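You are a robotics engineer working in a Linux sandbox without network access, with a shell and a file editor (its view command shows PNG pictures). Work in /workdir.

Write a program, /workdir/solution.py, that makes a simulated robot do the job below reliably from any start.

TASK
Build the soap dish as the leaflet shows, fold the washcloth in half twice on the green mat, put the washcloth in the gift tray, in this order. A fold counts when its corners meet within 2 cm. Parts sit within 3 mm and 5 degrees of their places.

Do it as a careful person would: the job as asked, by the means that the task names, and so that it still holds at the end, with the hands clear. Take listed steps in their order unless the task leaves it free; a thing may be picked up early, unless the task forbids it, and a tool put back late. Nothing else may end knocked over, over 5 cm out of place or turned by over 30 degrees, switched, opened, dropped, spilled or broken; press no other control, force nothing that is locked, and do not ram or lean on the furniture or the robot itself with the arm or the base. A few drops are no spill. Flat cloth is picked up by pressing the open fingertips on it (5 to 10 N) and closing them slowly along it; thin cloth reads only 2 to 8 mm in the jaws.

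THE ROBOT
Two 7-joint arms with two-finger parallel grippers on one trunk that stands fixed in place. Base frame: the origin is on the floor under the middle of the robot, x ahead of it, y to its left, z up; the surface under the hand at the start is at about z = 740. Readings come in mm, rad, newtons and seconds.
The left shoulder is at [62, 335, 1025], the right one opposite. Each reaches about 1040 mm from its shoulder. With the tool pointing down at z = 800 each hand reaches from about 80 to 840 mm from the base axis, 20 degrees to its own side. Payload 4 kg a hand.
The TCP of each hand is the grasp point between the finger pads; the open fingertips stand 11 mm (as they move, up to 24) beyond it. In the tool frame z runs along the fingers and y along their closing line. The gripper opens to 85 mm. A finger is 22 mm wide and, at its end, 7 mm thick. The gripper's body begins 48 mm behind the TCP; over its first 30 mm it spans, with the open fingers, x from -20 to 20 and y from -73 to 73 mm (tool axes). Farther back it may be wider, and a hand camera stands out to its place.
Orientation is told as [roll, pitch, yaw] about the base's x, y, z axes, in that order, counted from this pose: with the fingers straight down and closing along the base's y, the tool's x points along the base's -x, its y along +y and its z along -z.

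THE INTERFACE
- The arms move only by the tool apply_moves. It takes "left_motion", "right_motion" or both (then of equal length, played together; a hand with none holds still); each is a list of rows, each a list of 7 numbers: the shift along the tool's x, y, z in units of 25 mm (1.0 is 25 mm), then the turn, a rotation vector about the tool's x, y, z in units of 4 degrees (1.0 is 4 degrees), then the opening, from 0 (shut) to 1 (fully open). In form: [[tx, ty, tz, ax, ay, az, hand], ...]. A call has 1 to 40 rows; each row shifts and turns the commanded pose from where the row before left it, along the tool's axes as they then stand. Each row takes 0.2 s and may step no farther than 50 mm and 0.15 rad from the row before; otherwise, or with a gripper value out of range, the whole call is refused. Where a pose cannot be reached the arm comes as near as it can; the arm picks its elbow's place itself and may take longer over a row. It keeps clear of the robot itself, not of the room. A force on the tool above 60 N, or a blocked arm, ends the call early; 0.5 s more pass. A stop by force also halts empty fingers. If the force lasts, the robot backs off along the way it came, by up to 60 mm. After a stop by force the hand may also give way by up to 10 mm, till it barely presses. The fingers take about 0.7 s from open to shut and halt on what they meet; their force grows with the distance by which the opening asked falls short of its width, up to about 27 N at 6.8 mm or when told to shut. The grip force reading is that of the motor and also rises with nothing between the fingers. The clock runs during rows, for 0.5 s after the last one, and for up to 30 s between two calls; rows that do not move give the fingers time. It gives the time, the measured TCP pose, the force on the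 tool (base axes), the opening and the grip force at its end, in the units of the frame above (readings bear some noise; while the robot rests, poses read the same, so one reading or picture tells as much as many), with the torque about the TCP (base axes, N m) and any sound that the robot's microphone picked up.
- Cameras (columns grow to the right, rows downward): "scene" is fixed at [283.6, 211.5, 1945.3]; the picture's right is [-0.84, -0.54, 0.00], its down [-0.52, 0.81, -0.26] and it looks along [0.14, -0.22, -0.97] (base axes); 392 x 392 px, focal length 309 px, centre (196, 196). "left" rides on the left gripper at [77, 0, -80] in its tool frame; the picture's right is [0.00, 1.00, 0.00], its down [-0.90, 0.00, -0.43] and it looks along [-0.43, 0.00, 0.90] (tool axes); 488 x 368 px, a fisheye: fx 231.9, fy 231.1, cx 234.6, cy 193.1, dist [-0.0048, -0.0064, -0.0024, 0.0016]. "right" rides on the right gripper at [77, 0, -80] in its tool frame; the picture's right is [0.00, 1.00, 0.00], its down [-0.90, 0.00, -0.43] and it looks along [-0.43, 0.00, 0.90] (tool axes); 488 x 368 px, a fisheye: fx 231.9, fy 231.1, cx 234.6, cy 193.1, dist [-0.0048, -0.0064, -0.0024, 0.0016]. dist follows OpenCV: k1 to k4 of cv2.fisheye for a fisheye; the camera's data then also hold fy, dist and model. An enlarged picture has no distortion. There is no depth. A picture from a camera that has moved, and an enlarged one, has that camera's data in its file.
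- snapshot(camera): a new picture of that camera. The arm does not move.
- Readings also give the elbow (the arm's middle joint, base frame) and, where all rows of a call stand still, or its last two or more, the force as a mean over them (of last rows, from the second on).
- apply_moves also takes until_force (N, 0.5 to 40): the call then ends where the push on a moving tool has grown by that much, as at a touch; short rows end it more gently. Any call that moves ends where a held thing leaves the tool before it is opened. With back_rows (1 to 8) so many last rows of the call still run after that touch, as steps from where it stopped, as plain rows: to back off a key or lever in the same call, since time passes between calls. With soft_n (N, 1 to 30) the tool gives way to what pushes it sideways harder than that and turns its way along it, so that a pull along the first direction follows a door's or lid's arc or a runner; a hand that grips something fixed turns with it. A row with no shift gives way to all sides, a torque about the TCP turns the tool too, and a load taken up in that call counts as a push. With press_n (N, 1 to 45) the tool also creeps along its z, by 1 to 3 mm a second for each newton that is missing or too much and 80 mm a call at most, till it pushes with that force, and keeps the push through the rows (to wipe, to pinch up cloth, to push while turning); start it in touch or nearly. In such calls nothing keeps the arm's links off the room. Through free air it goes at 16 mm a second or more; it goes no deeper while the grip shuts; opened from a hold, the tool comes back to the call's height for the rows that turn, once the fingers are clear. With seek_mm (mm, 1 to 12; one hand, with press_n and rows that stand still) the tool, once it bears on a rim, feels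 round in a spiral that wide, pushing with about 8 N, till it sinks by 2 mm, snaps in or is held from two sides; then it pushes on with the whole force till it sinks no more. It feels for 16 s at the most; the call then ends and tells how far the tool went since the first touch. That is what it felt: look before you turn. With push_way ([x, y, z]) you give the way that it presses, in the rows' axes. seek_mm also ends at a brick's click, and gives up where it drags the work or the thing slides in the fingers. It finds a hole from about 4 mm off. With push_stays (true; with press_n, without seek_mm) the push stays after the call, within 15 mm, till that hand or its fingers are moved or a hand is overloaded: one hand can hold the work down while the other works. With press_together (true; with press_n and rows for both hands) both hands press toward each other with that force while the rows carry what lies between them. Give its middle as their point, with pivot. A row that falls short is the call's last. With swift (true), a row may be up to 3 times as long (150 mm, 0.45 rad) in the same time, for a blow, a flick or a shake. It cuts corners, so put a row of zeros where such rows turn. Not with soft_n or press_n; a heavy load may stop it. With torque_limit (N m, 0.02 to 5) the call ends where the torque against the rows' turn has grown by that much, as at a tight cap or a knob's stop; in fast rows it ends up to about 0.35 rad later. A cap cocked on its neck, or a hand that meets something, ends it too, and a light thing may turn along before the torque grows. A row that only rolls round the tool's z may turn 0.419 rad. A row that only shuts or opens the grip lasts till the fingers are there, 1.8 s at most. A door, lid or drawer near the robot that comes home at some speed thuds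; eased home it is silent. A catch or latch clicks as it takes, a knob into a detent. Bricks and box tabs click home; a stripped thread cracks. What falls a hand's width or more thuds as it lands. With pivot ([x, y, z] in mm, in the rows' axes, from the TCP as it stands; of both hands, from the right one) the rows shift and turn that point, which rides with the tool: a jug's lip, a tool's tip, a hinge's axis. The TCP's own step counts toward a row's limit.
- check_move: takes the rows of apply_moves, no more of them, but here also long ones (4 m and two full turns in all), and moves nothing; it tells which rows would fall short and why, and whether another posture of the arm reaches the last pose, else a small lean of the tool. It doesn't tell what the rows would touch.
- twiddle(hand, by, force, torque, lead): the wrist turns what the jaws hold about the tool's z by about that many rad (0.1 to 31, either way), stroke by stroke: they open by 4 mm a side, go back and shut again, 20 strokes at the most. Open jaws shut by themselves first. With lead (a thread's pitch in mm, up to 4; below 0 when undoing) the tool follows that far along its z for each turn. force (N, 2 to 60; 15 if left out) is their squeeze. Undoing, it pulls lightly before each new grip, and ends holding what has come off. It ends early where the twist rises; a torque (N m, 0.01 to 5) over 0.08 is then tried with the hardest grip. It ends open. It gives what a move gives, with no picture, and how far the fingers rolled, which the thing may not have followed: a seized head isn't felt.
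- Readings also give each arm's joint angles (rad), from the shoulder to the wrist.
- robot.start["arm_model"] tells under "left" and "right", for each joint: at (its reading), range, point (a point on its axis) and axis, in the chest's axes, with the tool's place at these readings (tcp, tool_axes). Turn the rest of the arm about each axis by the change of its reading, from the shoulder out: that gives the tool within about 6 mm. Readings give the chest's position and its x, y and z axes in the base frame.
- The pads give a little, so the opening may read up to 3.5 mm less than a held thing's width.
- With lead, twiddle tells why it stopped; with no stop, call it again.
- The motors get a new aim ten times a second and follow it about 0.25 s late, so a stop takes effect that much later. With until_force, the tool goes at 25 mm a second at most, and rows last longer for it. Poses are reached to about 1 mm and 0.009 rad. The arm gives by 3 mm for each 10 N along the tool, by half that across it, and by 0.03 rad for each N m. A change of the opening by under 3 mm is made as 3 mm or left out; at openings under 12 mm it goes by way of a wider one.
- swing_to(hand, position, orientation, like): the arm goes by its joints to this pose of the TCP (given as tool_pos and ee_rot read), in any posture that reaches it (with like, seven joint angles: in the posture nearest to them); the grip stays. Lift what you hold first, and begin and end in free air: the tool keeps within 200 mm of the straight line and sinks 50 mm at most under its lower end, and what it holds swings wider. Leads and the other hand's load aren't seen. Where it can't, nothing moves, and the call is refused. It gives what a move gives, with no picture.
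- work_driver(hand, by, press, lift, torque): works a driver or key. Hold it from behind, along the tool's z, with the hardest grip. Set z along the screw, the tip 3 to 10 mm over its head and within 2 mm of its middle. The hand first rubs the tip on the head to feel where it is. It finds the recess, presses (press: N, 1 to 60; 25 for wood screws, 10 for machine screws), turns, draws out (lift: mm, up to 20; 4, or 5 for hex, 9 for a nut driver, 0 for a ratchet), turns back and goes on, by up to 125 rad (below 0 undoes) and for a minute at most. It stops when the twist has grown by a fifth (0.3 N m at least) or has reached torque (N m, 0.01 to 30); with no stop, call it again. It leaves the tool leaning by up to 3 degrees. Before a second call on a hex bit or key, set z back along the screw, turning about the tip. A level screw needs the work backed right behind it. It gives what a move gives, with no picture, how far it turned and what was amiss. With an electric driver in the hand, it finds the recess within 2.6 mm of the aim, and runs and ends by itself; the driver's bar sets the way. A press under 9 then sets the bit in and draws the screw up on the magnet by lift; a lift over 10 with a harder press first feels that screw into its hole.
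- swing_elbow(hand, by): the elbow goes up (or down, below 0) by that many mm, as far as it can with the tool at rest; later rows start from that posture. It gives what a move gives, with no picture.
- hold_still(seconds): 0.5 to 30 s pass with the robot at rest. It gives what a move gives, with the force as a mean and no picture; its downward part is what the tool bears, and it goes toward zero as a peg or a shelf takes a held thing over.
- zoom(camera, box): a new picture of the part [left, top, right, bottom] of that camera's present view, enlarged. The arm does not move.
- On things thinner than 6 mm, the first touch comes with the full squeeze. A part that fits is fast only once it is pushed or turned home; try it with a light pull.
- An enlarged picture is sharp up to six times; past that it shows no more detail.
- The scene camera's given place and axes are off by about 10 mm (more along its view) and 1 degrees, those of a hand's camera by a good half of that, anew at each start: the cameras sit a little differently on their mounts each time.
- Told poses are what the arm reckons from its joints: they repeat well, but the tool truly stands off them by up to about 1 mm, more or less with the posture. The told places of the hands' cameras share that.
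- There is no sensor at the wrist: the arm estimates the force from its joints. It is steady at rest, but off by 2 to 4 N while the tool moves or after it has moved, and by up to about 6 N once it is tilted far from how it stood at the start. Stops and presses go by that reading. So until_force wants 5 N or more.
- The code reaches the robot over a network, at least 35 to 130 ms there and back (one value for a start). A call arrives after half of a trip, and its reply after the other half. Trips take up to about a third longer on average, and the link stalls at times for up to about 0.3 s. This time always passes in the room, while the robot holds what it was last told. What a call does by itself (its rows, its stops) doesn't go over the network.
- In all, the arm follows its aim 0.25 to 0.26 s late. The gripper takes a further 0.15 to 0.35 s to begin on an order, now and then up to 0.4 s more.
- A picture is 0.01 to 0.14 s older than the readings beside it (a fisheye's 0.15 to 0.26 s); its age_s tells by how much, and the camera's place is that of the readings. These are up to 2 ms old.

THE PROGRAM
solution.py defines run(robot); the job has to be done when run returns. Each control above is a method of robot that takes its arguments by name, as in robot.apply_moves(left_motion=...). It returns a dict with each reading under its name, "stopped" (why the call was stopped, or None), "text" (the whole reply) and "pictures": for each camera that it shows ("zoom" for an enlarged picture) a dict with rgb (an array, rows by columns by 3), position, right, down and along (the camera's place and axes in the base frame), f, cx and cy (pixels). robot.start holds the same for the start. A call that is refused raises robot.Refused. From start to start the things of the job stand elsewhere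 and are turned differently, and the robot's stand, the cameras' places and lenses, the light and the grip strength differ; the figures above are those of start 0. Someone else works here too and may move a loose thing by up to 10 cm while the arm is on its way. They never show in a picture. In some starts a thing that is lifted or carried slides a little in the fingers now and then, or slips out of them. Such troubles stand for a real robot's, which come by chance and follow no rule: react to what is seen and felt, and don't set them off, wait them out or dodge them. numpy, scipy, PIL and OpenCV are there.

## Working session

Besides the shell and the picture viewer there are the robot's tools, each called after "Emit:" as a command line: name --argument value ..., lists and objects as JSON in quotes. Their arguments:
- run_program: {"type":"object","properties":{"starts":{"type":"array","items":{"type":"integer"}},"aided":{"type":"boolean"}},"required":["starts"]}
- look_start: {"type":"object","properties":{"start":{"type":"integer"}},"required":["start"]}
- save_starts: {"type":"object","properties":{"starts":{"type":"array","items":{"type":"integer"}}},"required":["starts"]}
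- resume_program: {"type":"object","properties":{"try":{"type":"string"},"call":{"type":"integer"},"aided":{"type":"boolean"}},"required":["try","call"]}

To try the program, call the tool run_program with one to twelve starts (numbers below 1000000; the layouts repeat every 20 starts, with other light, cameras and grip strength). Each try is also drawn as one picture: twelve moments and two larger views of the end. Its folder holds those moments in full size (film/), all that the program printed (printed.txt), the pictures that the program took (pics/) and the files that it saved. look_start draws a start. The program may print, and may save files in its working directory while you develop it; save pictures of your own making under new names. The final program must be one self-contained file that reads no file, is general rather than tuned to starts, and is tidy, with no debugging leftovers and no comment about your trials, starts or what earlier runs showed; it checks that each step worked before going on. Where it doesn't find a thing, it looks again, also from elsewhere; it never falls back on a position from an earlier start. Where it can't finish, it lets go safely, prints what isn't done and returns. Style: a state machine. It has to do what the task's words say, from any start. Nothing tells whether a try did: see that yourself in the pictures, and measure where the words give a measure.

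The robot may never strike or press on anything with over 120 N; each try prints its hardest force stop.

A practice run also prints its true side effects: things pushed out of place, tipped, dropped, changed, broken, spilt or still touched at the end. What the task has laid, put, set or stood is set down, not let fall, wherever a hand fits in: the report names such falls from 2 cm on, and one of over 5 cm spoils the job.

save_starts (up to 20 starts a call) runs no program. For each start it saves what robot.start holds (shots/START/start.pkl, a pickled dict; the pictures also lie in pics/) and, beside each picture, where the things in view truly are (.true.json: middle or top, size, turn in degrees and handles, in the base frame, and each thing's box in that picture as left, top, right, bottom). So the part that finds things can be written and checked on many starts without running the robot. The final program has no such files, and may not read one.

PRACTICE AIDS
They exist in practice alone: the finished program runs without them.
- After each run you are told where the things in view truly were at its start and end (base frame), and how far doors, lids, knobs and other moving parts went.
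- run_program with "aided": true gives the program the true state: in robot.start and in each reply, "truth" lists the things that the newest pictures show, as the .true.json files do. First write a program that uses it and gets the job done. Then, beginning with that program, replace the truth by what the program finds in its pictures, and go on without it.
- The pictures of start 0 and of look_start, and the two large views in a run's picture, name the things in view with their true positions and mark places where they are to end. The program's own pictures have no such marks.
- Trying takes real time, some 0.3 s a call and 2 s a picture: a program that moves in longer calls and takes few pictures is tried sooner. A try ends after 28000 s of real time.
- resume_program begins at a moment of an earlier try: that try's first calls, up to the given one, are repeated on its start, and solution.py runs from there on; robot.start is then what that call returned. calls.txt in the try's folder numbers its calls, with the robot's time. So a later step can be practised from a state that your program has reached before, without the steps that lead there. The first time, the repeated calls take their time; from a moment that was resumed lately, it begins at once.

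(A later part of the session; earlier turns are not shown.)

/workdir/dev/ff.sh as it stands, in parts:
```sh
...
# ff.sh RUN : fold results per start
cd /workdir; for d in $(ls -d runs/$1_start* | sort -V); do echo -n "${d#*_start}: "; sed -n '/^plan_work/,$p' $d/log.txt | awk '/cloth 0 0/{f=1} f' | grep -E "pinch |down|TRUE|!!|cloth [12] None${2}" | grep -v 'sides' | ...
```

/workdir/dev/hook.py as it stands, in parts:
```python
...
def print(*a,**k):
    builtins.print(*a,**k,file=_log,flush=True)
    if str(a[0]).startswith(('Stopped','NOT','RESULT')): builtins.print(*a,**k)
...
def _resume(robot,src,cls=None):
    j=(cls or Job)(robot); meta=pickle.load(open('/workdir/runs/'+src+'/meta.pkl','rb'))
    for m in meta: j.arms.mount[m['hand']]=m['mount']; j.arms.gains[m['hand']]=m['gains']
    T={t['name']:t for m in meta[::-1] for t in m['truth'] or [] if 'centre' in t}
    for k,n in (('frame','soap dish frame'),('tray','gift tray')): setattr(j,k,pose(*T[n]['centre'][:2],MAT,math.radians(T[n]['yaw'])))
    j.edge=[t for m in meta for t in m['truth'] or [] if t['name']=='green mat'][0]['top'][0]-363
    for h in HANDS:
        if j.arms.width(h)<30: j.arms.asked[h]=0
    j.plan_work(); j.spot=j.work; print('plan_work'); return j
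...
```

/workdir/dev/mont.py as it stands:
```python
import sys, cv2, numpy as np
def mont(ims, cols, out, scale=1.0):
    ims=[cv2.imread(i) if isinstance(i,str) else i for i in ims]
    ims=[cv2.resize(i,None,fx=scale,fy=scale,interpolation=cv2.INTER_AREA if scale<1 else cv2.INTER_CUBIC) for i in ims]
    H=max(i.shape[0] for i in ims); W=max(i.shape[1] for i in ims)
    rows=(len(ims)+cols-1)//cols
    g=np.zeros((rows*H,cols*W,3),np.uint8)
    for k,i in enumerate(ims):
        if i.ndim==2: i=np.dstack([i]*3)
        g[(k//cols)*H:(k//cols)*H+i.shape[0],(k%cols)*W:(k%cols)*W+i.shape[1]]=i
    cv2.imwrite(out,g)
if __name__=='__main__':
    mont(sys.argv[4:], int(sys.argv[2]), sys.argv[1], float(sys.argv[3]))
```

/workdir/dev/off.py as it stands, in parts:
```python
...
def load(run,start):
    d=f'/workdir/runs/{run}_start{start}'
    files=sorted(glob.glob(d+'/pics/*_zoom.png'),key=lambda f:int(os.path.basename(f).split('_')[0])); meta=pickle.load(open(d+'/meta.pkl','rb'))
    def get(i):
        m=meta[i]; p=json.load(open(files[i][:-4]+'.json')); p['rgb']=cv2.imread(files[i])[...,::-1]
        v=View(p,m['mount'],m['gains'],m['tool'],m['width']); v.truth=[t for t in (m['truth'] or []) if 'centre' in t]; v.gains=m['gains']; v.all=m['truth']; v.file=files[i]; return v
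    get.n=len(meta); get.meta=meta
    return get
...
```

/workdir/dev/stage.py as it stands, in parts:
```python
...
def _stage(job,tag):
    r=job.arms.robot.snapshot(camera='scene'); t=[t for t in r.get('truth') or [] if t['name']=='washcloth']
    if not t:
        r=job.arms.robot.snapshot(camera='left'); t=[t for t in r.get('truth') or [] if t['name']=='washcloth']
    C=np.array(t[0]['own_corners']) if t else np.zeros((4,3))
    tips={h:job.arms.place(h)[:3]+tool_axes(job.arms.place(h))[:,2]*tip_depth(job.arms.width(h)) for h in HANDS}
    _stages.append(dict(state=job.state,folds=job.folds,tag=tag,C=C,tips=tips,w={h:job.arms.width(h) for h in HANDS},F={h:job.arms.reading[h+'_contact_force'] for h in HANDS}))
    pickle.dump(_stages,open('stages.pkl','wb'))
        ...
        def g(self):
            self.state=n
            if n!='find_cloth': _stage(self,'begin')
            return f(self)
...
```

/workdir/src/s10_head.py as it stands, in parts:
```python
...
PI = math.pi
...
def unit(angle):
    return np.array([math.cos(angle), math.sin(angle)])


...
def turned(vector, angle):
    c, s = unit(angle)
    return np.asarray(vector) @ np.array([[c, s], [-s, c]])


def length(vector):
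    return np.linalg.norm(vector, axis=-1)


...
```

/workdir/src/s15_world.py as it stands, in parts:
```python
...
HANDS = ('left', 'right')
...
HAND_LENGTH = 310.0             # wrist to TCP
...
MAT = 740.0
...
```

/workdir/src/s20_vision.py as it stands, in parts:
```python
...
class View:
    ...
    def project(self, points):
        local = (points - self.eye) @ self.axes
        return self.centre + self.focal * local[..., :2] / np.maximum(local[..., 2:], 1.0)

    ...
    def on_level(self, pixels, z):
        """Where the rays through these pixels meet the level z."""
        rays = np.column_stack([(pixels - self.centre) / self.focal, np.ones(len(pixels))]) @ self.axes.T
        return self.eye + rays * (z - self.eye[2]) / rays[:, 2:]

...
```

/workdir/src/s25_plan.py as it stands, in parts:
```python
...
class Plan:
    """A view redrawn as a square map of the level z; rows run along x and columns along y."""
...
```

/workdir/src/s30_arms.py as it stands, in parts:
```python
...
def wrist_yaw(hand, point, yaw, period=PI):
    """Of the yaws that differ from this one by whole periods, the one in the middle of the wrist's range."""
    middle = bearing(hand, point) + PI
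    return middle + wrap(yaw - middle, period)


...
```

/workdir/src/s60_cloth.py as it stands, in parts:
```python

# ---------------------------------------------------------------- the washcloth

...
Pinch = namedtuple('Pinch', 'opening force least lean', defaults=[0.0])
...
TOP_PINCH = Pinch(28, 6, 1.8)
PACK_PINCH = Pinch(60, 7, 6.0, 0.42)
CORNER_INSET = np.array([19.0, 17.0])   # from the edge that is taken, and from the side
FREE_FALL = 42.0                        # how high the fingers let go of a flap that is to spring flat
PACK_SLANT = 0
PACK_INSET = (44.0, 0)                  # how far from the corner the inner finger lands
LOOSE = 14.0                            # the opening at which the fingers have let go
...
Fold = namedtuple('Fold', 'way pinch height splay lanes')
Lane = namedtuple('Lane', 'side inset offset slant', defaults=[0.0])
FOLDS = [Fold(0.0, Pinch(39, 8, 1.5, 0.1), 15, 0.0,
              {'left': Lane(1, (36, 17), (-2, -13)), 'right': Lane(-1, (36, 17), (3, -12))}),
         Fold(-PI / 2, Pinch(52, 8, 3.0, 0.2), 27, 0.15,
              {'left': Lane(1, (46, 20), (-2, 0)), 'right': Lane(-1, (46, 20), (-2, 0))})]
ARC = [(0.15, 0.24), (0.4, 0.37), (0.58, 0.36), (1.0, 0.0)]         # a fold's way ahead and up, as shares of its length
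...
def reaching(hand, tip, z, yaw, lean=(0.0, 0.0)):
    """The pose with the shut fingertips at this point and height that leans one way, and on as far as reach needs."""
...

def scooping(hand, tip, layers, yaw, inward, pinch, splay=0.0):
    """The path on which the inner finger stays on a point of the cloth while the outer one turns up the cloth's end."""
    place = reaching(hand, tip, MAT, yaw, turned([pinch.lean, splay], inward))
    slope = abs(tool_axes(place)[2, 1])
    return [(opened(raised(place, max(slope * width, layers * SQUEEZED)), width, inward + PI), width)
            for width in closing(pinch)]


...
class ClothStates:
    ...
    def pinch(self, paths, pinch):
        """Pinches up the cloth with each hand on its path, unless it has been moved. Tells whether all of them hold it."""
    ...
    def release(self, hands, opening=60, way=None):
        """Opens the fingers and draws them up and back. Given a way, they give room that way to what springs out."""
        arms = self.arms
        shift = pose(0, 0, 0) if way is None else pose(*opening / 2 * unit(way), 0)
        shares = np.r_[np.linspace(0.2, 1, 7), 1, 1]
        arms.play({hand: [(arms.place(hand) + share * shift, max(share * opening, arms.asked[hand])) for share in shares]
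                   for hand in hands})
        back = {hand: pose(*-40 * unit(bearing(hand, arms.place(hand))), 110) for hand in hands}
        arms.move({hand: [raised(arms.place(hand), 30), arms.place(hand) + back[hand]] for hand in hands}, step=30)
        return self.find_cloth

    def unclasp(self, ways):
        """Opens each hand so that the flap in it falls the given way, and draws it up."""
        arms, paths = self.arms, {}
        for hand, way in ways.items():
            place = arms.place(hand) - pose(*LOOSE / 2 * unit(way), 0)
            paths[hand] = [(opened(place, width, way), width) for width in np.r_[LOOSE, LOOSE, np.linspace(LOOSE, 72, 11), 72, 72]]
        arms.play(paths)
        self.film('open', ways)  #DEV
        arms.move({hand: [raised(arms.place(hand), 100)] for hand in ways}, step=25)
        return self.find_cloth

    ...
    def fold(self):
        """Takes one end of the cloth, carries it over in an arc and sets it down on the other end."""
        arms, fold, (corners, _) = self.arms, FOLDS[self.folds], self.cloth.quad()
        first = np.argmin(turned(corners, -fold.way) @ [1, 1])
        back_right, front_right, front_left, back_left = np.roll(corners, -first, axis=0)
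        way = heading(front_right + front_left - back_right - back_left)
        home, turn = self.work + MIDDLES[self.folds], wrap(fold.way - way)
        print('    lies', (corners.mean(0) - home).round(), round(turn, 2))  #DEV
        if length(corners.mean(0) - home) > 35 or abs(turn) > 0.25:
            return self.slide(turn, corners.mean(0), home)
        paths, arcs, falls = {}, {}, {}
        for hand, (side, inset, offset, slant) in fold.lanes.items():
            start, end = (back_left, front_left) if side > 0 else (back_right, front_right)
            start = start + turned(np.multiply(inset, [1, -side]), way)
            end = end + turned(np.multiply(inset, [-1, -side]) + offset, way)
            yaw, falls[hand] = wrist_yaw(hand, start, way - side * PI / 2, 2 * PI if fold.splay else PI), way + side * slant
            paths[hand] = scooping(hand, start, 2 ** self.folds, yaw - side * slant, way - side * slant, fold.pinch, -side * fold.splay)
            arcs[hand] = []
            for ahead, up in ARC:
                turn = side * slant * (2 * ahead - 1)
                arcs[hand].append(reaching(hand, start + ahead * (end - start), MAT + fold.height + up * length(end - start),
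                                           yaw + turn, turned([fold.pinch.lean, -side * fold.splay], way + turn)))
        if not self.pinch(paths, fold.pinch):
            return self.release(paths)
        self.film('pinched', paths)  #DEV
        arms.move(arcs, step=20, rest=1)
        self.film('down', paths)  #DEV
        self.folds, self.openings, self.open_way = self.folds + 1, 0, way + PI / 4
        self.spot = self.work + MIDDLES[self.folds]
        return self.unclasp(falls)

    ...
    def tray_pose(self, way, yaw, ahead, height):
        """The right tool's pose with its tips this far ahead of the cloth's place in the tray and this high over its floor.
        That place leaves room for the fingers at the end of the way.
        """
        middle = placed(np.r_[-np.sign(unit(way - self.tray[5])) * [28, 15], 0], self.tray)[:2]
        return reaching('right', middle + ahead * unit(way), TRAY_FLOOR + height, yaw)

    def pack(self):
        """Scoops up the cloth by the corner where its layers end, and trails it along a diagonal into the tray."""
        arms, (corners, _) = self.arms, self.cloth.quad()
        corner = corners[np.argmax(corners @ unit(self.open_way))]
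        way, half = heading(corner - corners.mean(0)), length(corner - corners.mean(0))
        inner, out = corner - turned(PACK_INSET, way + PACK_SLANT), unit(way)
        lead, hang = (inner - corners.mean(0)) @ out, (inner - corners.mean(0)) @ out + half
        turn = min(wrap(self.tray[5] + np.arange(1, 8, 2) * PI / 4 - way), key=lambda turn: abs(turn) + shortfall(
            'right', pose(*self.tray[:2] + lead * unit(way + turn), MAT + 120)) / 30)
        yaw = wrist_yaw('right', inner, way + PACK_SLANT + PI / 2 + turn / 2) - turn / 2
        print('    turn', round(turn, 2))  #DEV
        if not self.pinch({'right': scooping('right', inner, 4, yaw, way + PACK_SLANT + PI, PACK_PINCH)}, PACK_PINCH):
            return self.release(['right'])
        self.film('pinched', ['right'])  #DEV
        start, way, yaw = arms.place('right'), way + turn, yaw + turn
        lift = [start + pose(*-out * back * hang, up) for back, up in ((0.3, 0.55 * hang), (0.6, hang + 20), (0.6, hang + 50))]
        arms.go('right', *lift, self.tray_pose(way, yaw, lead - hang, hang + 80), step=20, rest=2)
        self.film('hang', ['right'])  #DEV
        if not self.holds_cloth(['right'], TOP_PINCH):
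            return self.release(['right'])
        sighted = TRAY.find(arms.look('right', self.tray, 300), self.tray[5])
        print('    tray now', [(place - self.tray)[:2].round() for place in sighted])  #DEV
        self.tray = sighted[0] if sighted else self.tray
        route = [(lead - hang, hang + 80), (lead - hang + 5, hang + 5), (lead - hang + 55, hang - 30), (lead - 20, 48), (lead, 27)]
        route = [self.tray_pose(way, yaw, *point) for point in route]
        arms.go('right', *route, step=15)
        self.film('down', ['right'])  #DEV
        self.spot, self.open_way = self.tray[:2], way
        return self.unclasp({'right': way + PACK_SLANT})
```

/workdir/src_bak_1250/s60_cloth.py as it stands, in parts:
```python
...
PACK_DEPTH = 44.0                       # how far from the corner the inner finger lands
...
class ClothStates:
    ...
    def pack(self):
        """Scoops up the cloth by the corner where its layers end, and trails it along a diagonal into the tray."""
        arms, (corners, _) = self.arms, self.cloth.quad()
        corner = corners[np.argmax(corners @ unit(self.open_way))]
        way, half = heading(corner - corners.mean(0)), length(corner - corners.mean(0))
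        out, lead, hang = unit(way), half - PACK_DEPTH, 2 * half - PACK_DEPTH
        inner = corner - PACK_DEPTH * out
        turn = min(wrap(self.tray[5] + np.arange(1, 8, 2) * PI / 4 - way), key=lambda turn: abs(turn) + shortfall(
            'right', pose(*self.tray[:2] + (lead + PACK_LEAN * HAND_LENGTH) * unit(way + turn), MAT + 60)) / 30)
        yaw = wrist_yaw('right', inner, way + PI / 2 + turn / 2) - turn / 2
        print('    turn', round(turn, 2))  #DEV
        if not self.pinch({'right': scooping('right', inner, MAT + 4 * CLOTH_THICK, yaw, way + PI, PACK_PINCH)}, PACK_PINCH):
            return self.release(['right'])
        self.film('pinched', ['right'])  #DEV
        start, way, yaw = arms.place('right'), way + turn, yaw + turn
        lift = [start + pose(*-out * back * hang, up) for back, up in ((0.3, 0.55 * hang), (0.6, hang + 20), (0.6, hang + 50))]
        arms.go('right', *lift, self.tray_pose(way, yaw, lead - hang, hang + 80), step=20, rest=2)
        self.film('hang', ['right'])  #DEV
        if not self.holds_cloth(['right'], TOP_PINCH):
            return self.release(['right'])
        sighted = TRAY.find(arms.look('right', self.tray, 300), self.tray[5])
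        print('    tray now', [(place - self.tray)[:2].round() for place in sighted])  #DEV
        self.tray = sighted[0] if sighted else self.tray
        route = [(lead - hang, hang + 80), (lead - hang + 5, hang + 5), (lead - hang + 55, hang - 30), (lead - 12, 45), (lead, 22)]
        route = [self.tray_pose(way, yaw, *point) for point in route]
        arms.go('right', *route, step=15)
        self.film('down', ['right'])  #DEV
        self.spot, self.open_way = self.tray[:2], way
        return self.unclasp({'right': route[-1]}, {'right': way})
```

```bash
cd /workdir; cat > dev/fs.py <<'E'
"""fs.py RUN : per start fold statistics from truth"""
import sys,glob,pickle,re,numpy as np
for d in sorted(glob.glob(f'/workdir/runs/{sys.argv[1]}_start*'),key=lambda d:int(d.split('start')[-1])):
    meta=pickle.load(open(d+'/meta.pkl','rb')); seq=[]; w=[]; var=''
    for l in open(d+'/log.txt'):
        if '[view' in l: last=int(l.split()[1][:-1])
        if 'variant' in l: var='P'+l.split()[1]
        if l.startswith('    down') or l.startswith('    hang '): w.append(l.split('[')[1].strip(']\n').replace(', ','/'))
        if l.startswith('    cloth '):
            t=[t for t in meta[last]['truth'] if t['name']=='washcloth'][0]; seq.append((int(l.split()[1]),l.split()[2],np.array(t['own_corners']),var+'w'+w[-1] if w else ''))
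    out=d.split('start')[-1]+':'; f=lambda v:','.join(str(int(round(x))) for x in v)
    for k,sh,C,wd in seq:
        if k==0:
            if sh=='0': idx=[np.argmax(C[:,:2]@d) for d in ([1,-1],[-1,-1],[-1,1],[1,1])]; C0=C[idx]
            continue
        C=C[idx]; sp=np.linalg.norm(C[:,None,:2]-C[None,:,:2],axis=-1).max()
        if k==1: out+=f' F1 R {f((C[1]-C[0])[:2])} L {f((C[2]-C[3])[:2])} sl {f((C-C0)[[0,3],0])}'
        else: out+=f' | {wd} a {f((C[1]-C[0])[:2])} 41 {f(C[3]-C[0])} b {f((C[2]-C[3])[:2])} S{sp:.0f}'
        if sh=='None': out+=' X'
    print(out)
E
python3 dev/fs.py 046;  python3 - <<'E'
import cv2,numpy as np
a=[cv2.imread(f'/workdir/runs/046_start{s}/snap.png')[200:] for s in range(48,60)]
a=[np.hstack([x,np.zeros((200,800-x.shape[1],3),np.uint8)]) for x in a]
im=np.vstack([np.hstack(a[i:i+3]) for i in range(0,12,3)]); cv2.imwrite('/workdir/v/a.png',cv2.resize(im,None,fx=0.65,fy=0.65,interpolation=cv2.INTER_AREA))
E
```

```text
48: F1 R -9,-8 L -4,-15 sl 3,1 | w13.3/13.0 a -9,-8 41 -4,10,23 b 0,-11 S19 | P0w7.6 a -8,-18 41 -5,1,26 b -1,-7 S20 X | P1w8.3 a -4,-22 41 -2,2,25 b -2,-8 S24 X
49: F1 R -13,-10 L -7,-18 sl 2,-1 | w6.8/12.2 a -13,-10 41 -12,12,28 b 8,-10 S22 | P1w9.5 a -11,-16 41 -3,4,27 b 0,-7 S22 | P2w12.2 a -10,-14 41 0,-4,20 b 0,0 S17 X
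50: F1 R -9,-10 L -9,-16 sl 2,3 | w8.7/8.0 a -9,-10 41 -4,9,20 b -3,-18 S20 | P2w7.6 a 18,-80 41 79,-188,5 b 1,-18 S221 X
51: F1 R -10,-11 L -8,-14 sl 5,0 | w6.8/8.0 a -9,-10 41 -9,12,23 b 0,-21 S22 | P0w8.0 a -6,-17 41 -6,4,25 b -1,-17 S21 X | P1w8.7 a -11,-16 41 -7,4,29 b -3,-17 S20 X
52: F1 R -12,-7 L -7,-16 sl 1,0 | w10.8/9.7 a -11,-8 41 -5,11,18 b -3,-14 S20 | P1w8.4 a -6,-11 41 5,11,22 b -7,-18 S25 | P2w7.6 a -8,-6 41 6,12,18 b -5,-16 S23
53: F1 R -5,-12 L -8,-20 sl 3,3 | w6.7/11.8 a -5,-12 41 -12,5,31 b 5,-11 S18 | P2w13.3 a -26,-21 41 -30,-11,23 b 3,-6 S33 X | P0w6.7 a -25,-23 41 -32,-12,18 b 0,-5 S36 X
54: F1 R -9,-8 L -5,-17 sl 4,-1 | w8.4/9.7 a -8,-9 41 0,27,15 b -6,-23 S37 X | P0w6.5 a -6,-16 41 -1,23,22 b -5,-21 S39 X | P1w8.7 a -8,-21 41 -3,15,22 b -4,-19 S36 X
55: F1 R -10,-12 L -1,-14 sl 5,-4 | w6.4/11.2 a -9,-11 41 -4,22,19 b 0,-21 S33 X | P1w9.6 a -7,-21 41 -3,12,24 b 1,-22 S33 X | P2w13.7 a -8,-14 41 -2,21,23 b -3,-23 S36 X
56: F1 R -21,-12 L -6,-14 sl 3,0 | w10.5/7.6 a -20,-12 41 -3,7,15 b -1,-11 S25 | P2w8.0 a -19,-159 41 0,-131,3 b 3,-17 S160 X
57: F1 R -9,-8 L -9,-13 sl 0,4 | w7.0/12.9 a -9,-8 41 -6,5,23 b -1,-17 S17 | P0w8.5 a -10,-11 41 -6,6,30 b 0,-16 S17 | P1w10.4 a -8,-11 41 -3,3,28 b -3,-15 S15
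58: F1 R -14,-8 L -9,-15 sl 4,0 | w7.2/10.0 a -14,-8 41 -5,16,21 b -4,-9 S26 | P1w9.2 a -10,-16 41 -4,14,23 b -4,-13 S31 X | P2w8.0 a -2,-9 41 1,18,20 b -3,-13 S27 X
59: F1 R -9,-11 L -6,-13 sl 1,-1 | w7.1/8.5 a -8,-11 41 -7,10,26 b 1,-19 S21 | P2w8.7 a -5,-9 41 -4,6,27 b -1,-17 S17 | P0w7.6 a -3,-13 41 -5,4,25 b -4,-16 S17
```

View /workdir/v/a.png

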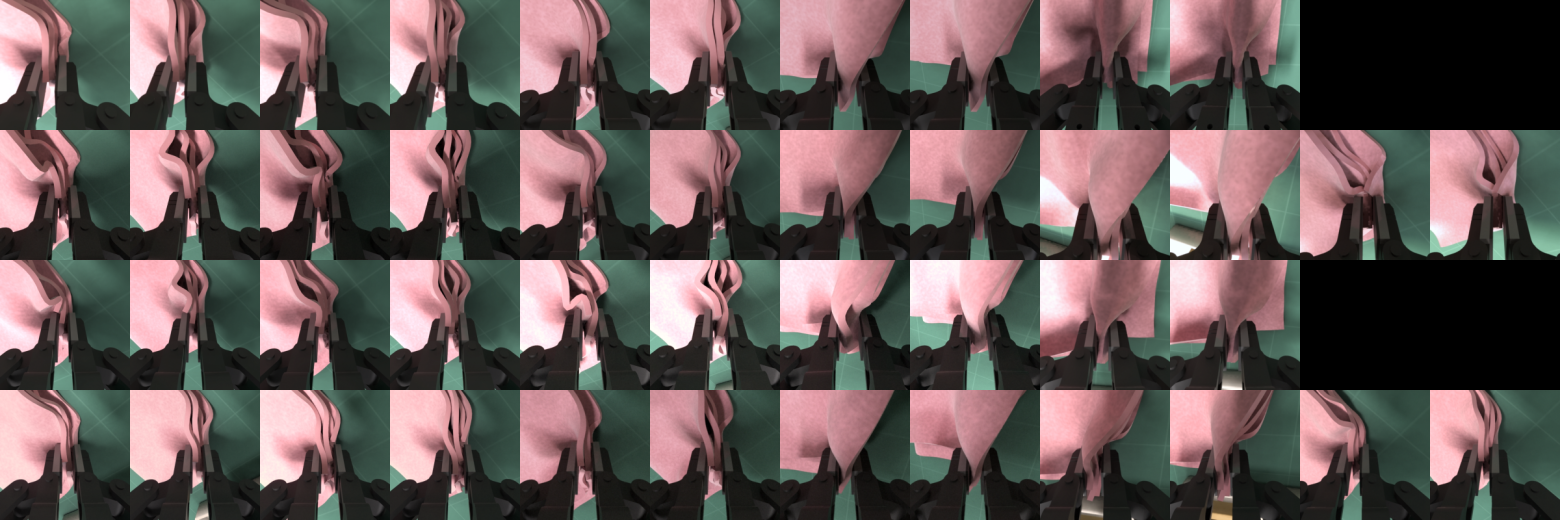

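```bash
cd /workdir; python3 - <<'E'
import pickle,numpy as np
f=lambda v:','.join(str(int(round(x))) for x in v)
for s in (48,49,51,57,58):
    S=pickle.load(open(f'/workdir/runs/046_start{s}/stages.pkl','rb'))
    b=[i for i,x in enumerate(S) if x['tag']=='begin' and x['state']=='pack']
    print(s)
    for x in S[b[0]:b[1]+1]:
        C=x['C'][[3,0,1,2]]; T=x['tips']['right']
        print('  ',x['tag'],'tipz',round(T[2]-740),'w',round(x['w']['right']),'|',*[f(c-C[1]) for c in C[[0,2,3]]],'| c2-tip',f(C[1]-T))
E
for d in runs/038_start*; do grep -h 'TRUE.*spread' $d/log.txt | tail -2 | sed 's/.*spread//' | tr -d ' ' | tr '\n' ' '; echo; done
```

```text
48
   begin tipz 248 w 85 | 9,8,-5 5,7,11 5,18,18 | c2-tip 271,278,-240
   move tipz 63 w 62 | 9,8,-5 5,7,11 5,18,18 | c2-tip 6,-13,-55
   move tipz 22 w 62 | 9,8,-5 5,7,11 5,18,18 | c2-tip 5,-15,-14
   move tipz 11 w 62 | 9,7,-6 6,6,6 5,17,16 | c2-tip 6,-14,-2
   press tipz 10 w 8 | 8,10,-11 9,4,10 9,8,15 | c2-tip 0,-8,10
   move tipz 29 w 8 | 7,10,-11 8,4,10 8,7,15 | c2-tip 1,-7,10
   move tipz 228 w 8 | 9,7,-13 6,7,10 5,10,14 | c2-tip -1,-4,12
   move tipz 32 w 8 | 10,7,-13 6,7,11 5,11,14 | c2-tip -2,-4,12
   move tipz 32 w 72 | 8,18,-5 2,12,10 3,19,21 | c2-tip 8,-18,-24
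   move tipz 132 w 72 | 8,18,-5 2,12,10 3,19,21 | c2-tip 8,-18,-124
   begin tipz 248 w 85 | 8,18,-5 2,12,10 3,19,21 | c2-tip 220,395,-240
49
   begin tipz 248 w 85 | 13,10,-4 9,12,4 1,22,24 | c2-tip 282,282,-240
   move tipz 64 w 78 | 13,10,-4 9,12,4 1,22,24 | c2-tip 9,-19,-56
   move tipz 23 w 78 | 13,10,-4 9,12,4 1,22,24 | c2-tip 9,-19,-15
   move tipz 11 w 78 | 14,9,-4 10,11,4 4,20,23 | c2-tip 9,-19,-3
   press tipz 10 w 10 | 10,11,-3 11,8,6 13,9,31 | c2-tip -1,-9,5
   move tipz 29 w 10 | 10,11,-2 11,9,6 13,10,31 | c2-tip -1,-9,5
   move tipz 212 w 10 | 11,11,-2 10,10,7 7,15,31 | c2-tip -3,-8,7
   move tipz 32 w 10 | 11,11,-3 10,10,6 8,15,31 | c2-tip -2,-7,8
   move tipz 32 w 71 | 11,16,-1 8,13,8 8,20,26 | c2-tip 13,-24,-27
   move tipz 132 w 71 | 11,16,-1 8,13,8 8,20,26 | c2-tip 13,-24,-127
   begin tipz 249 w 85 | 11,16,-1 8,13,8 8,20,26 | c2-tip 215,398,-244
51
   begin tipz 249 w 85 | 9,10,-3 0,1,8 0,22,20 | c2-tip 288,289,-242
   move tipz 64 w 62 | 9,10,-3 0,1,8 0,22,20 | c2-tip 11,-13,-57
   move tipz 21 w 62 | 9,10,-3 0,1,8 0,22,20 | c2-tip 10,-11,-14
   move tipz 11 w 62 | 8,10,-3 0,2,7 0,22,18 | c2-tip 11,-13,-3
   press tipz 9 w 8 | 9,10,-2 3,0,7 10,12,15 | c2-tip 2,-5,7
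   move tipz 28 w 8 | 9,10,-2 4,0,7 10,11,14 | c2-tip 2,-5,7
   move tipz 225 w 8 | 9,9,-2 2,2,8 7,14,13 | c2-tip 1,-3,8
   move tipz 32 w 8 | 9,10,-2 2,2,7 7,15,13 | c2-tip 1,-4,8
   move tipz 32 w 72 | 6,17,-2 -1,4,9 0,21,23 | c2-tip 15,-10,-27
   move tipz 132 w 72 | 6,17,-2 -1,4,9 0,21,23 | c2-tip 15,-10,-127
   begin tipz 249 w 85 | 6,17,-2 -1,4,9 0,21,23 | c2-tip 224,404,-244
57
   begin tipz 250 w 85 | 9,8,0 2,-4,7 3,13,23 | c2-tip 365,311,-243
   move tipz 63 w 62 | 9,8,0 2,-4,7 3,13,23 | c2-tip 7,-8,-56
   move tipz 20 w 62 | 9,8,0 2,-4,7 3,13,23 | c2-tip 6,-8,-13
   move tipz 10 w 62 | 9,9,0 2,-3,8 2,12,19 | c2-tip 6,-9,-2
   press tipz 10 w 9 | 9,10,-4 4,-1,15 8,8,17 | c2-tip 2,-5,8
   move tipz 27 w 9 | 8,10,-4 4,-1,16 8,8,18 | c2-tip 2,-5,8
   move tipz 230 w 8 | 10,9,-4 1,2,16 5,11,16 | c2-tip -1,-3,10
   move tipz 32 w 8 | 9,9,-5 1,3,16 5,12,16 | c2-tip 0,-2,10
   move tipz 33 w 72 | 10,11,-5 4,1,10 4,17,25 | c2-tip 9,-10,-25
   move tipz 133 w 72 | 10,11,-5 4,1,10 4,17,25 | c2-tip 10,-11,-125
   begin tipz 250 w 85 | 10,11,-5 4,1,10 4,17,25 | c2-tip 312,424,-242
58
   begin tipz 251 w 85 | 14,8,-4 5,15,6 9,24,17 | c2-tip 270,279,-243
   move tipz 67 w 78 | 14,8,-4 5,15,6 9,24,17 | c2-tip 8,-18,-59
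   move tipz 23 w 78 | 14,8,-4 5,15,6 9,24,17 | c2-tip 7,-18,-15
   move tipz 13 w 78 | 13,8,-4 4,15,6 9,24,17 | c2-tip 8,-18,-5
   press tipz 11 w 10 | 12,11,-4 13,4,21 16,12,26 | c2-tip -2,-8,6
   move tipz 29 w 10 | 12,11,-4 13,4,21 16,12,26 | c2-tip -2,-8,7
   move tipz 213 w 9 | 11,12,-3 8,10,23 10,18,25 | c2-tip -3,-8,8
   move tipz 32 w 9 | 11,11,-3 8,9,23 10,17,25 | c2-tip -3,-6,8
   move tipz 33 w 72 | 10,16,-1 2,17,10 6,30,22 | c2-tip 16,-22,-28
   move tipz 133 w 72 | 10,16,-1 2,17,10 6,30,22 | c2-tip 16,-21,-128
   begin tipz 250 w 85 | 10,16,-1 2,17,10 6,30,22 | c2-tip 218,401,-245
27/16[[-4,-2,9],[-1,-7,12],[0,9,28],[4,1,3]] 94/94[[-10,-24,8],[0,-29,9],[1,-13,24],[8,65,12]] 
33/19[[5,-4,3],[-2,10,32],[0,-9,19],[-3,2,10]] 24/16[[1,2,8],[1,7,31],[0,-9,24],[-2,0,16]] 
33/18[[-3,-8,17],[-4,10,31],[6,-4,3],[0,2,10]] 24/18[[0,-11,27],[-2,7,33],[2,4,10],[0,-1,16]] 
31/18[[-9,6,28],[1,-8,14],[0,-4,8],[9,6,3]] 28/18[[-8,1,34],[2,-7,23],[2,-5,14],[4,11,11]] 
32/16[[4,-5,3],[0,11,31],[-1,-5,22],[-3,-2,10]] 26/15[[-1,1,9],[-1,8,34],[3,-6,28],[-2,-3,15]] 
28/20[[0,-6,14],[3,1,9],[7,-3,3],[-10,8,23]] 22/16[[0,-7,20],[2,-1,15],[4,1,9],[-6,7,28]] 
28/17[[-2,10,28],[2,-7,21],[5,-2,8],[-4,-2,3]] 25/17[[-1,10,33],[2,-7,30],[4,-3,19],[-4,-1,11]] 
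62/60[[12,40,9],[7,-11,10],[3,-18,14],[-21,-10,26]] 34/32[[-14,10,28],[10,-11,18],[8,-5,8],[-4,6,3]] 
```

```bash
cd /workdir; python3 - <<'E'
p='src/s60_cloth.py'; s=open(p).read()
s=s.replace("Lane(1, (36, 17), (-2, -13)), 'right': Lane(-1, (36, 17), (3, -12))","Lane(1, (36, 17), (2, -12)), 'right': Lane(-1, (36, 17), (12, -11))")
s=s.replace("Lane(1, (46, 20), (-2, 0)), 'right': Lane(-1, (46, 20), (-2, 0))","Lane(1, (46, 20), (6, 3)), 'right': Lane(-1, (46, 20), (6, 3))")
s=s.replace("PACK_PINCH = Pinch(60, 7, 6.0, 0.42)","PACK_PINCH = Pinch(66, 10, 5.5, 0.3)").replace("PACK_SLANT = 0\nPACK_INSET = (44.0, 0)                  #","PACK_DEPTH = 50.0                       #")
s=s.replace('''        inner, out = corner - turned(PACK_INSET, way + PACK_SLANT), unit(way)
        lead, hang = (inner - corners.mean(0)) @ out, (inner - corners.mean(0)) @ out + half
''','''        out, lead, hang = unit(way), half - PACK_DEPTH, 2 * half - PACK_DEPTH
        inner = corner - PACK_DEPTH * out
''').replace(" + PACK_SLANT","")
s=s.replace("TRAY_FLOOR + height, yaw)","TRAY_FLOOR + height, yaw, -PACK_PINCH.lean * unit(way))").replace("(lead - 20, 48), (lead, 27)]","(lead - 15, 45), (lead, 23)]")
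s=s.replace("lead * unit(way + turn), MAT + 120)","(lead + PACK_PINCH.lean * HAND_LENGTH) * unit(way + turn), MAT + 120)")
# no slant
s=s.replace("'side inset offset slant', defaults=[0.0])","'side inset offset')")
a=s.index('        paths, arcs, falls = {}'); b=s.index('        if not self.pinch(paths, fold.pinch)')
s=s[:a]+'''        paths, arcs = {}, {}
        for hand, (side, inset, offset) in fold.lanes.items():
            start, end = (back_left, front_left) if side > 0 else (back_right, front_right)
            start = start + turned(np.multiply(inset, [1, -side]), way)
            span = end + turned(np.multiply(inset, [-1, -side]) + offset, way) - start
            yaw = wrist_yaw(hand, start, way - side * PI / 2, 2 * PI if fold.splay else PI)
            lean = turned([fold.pinch.lean, -side * fold.splay], way)
            paths[hand] = scooping(hand, start, 2 ** self.folds, yaw, lean, way, fold.pinch)
            arcs[hand] = [reaching(hand, start + ahead * span, MAT + fold.height + up * length(span), yaw, lean) for ahead, up in ARC]
'''+s[b:]
s=s.replace("def scooping(hand, tip, layers, yaw, inward, pinch, splay=0.0):","def scooping(hand, tip, layers, yaw, lean, inward, pinch):").replace("turned([pinch.lean, splay], inward))","lean)")
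s=s.replace("inner, 4, yaw, way + PI, PACK_PINCH)","inner, 4, yaw, -PACK_PINCH.lean * out, way + PI, PACK_PINCH)")
s=s.replace("self.unclasp(falls)","self.unclasp(HANDS, way)").replace("self.unclasp({'right': way})","self.unclasp(['right'], way)")
s=s.replace("def unclasp(self, ways):","def unclasp(self, hands, way):").replace("for hand, way in ways.items():","for hand in hands:").replace("'open', ways","'open', hands").replace("for hand in ways}","for hand in hands}")
open(p,'w').write(s)
E
cat > dev/cz.py <<'E'
from off import *
def corner_sets(runs):
    """yields dict(run,start,k,view (whole),zooms,C [c1..c4])"""
    for run in runs:
        for d in sorted(glob.glob(f'/workdir/runs/{run}_start*'),key=lambda d:int(d.split('start')[-1])):
            start=int(d.split('start')[-1]); g=load(run,start); items=[]; want=False; idx=None
            for l in open(d+'/log.txt'):
                if '[view' in l:
                    last=int(l.split()[1][:-1])
                    if want: items[-1]['z'].append(last); want=False
                if l.startswith('    cloth '):
                    C=np.array([t for t in g.meta[last]['truth'] if t['name']=='washcloth'][0]['own_corners']); k=int(l.split()[1])
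                    if k==0 and l.split()[2]=='0': idx=[np.argmax(C[:,:2]@w) for w in ([1,-1],[-1,-1],[-1,1],[1,1])]
                    items.append(dict(run=run,start=start,k=k,n=last,z=[],C=C[idx] if idx else C,g=g,mid=np.array([float(x) for x in l[l.index('[')+1:l.index(']')].split()]),seq=sum(x['k']==k for x in items)))
                if l.startswith('    corner'): want=True
            yield from (x for x in items if x['k'] and x['z'])
E
cat > /tmp/a.py <<'E'
import sys; sys.path.insert(0,'/workdir/dev')
from cz import *
S=[x for x in corner_sets(['045','046']) if x['k']==2 and x['seq']<=1]
ims=[]
for x in S[:40:2][:18]:
    v=x['g'](x['z'][0]); c=x['C'][:,:2].mean(0) if length(x['C'][0,:2]-x['C'][3,:2])<50 else x['C'][3,:2]
    P=Plan(v,c+[-14,14],45,MAT+20,0.36); im=P.rgb[::-1,::-1,::-1].clip(0,255).astype(np.uint8).copy(); N=len(im)-1
    for q,col in zip(x['C'],[(255,0,0),(0,255,0),(0,255,255),(0,0,255)]):
        u=v.on_level(v.project(q[None]),MAT+20)[0]; cv2.circle(im,tuple(N-int(t) for t in ((u[:2]-P.origin)/P.grain)[::-1]),2,col,-1)
    ims.append(im)
print(v.rgb.shape,v.focal)
cv2.imwrite('/workdir/v/a.png',np.vstack([np.hstack(ims[i:i+6]) for i in range(0,18,6)]))
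E
python3 /tmp/a.py
```

```text
(488, 488, 3) 152.6
```

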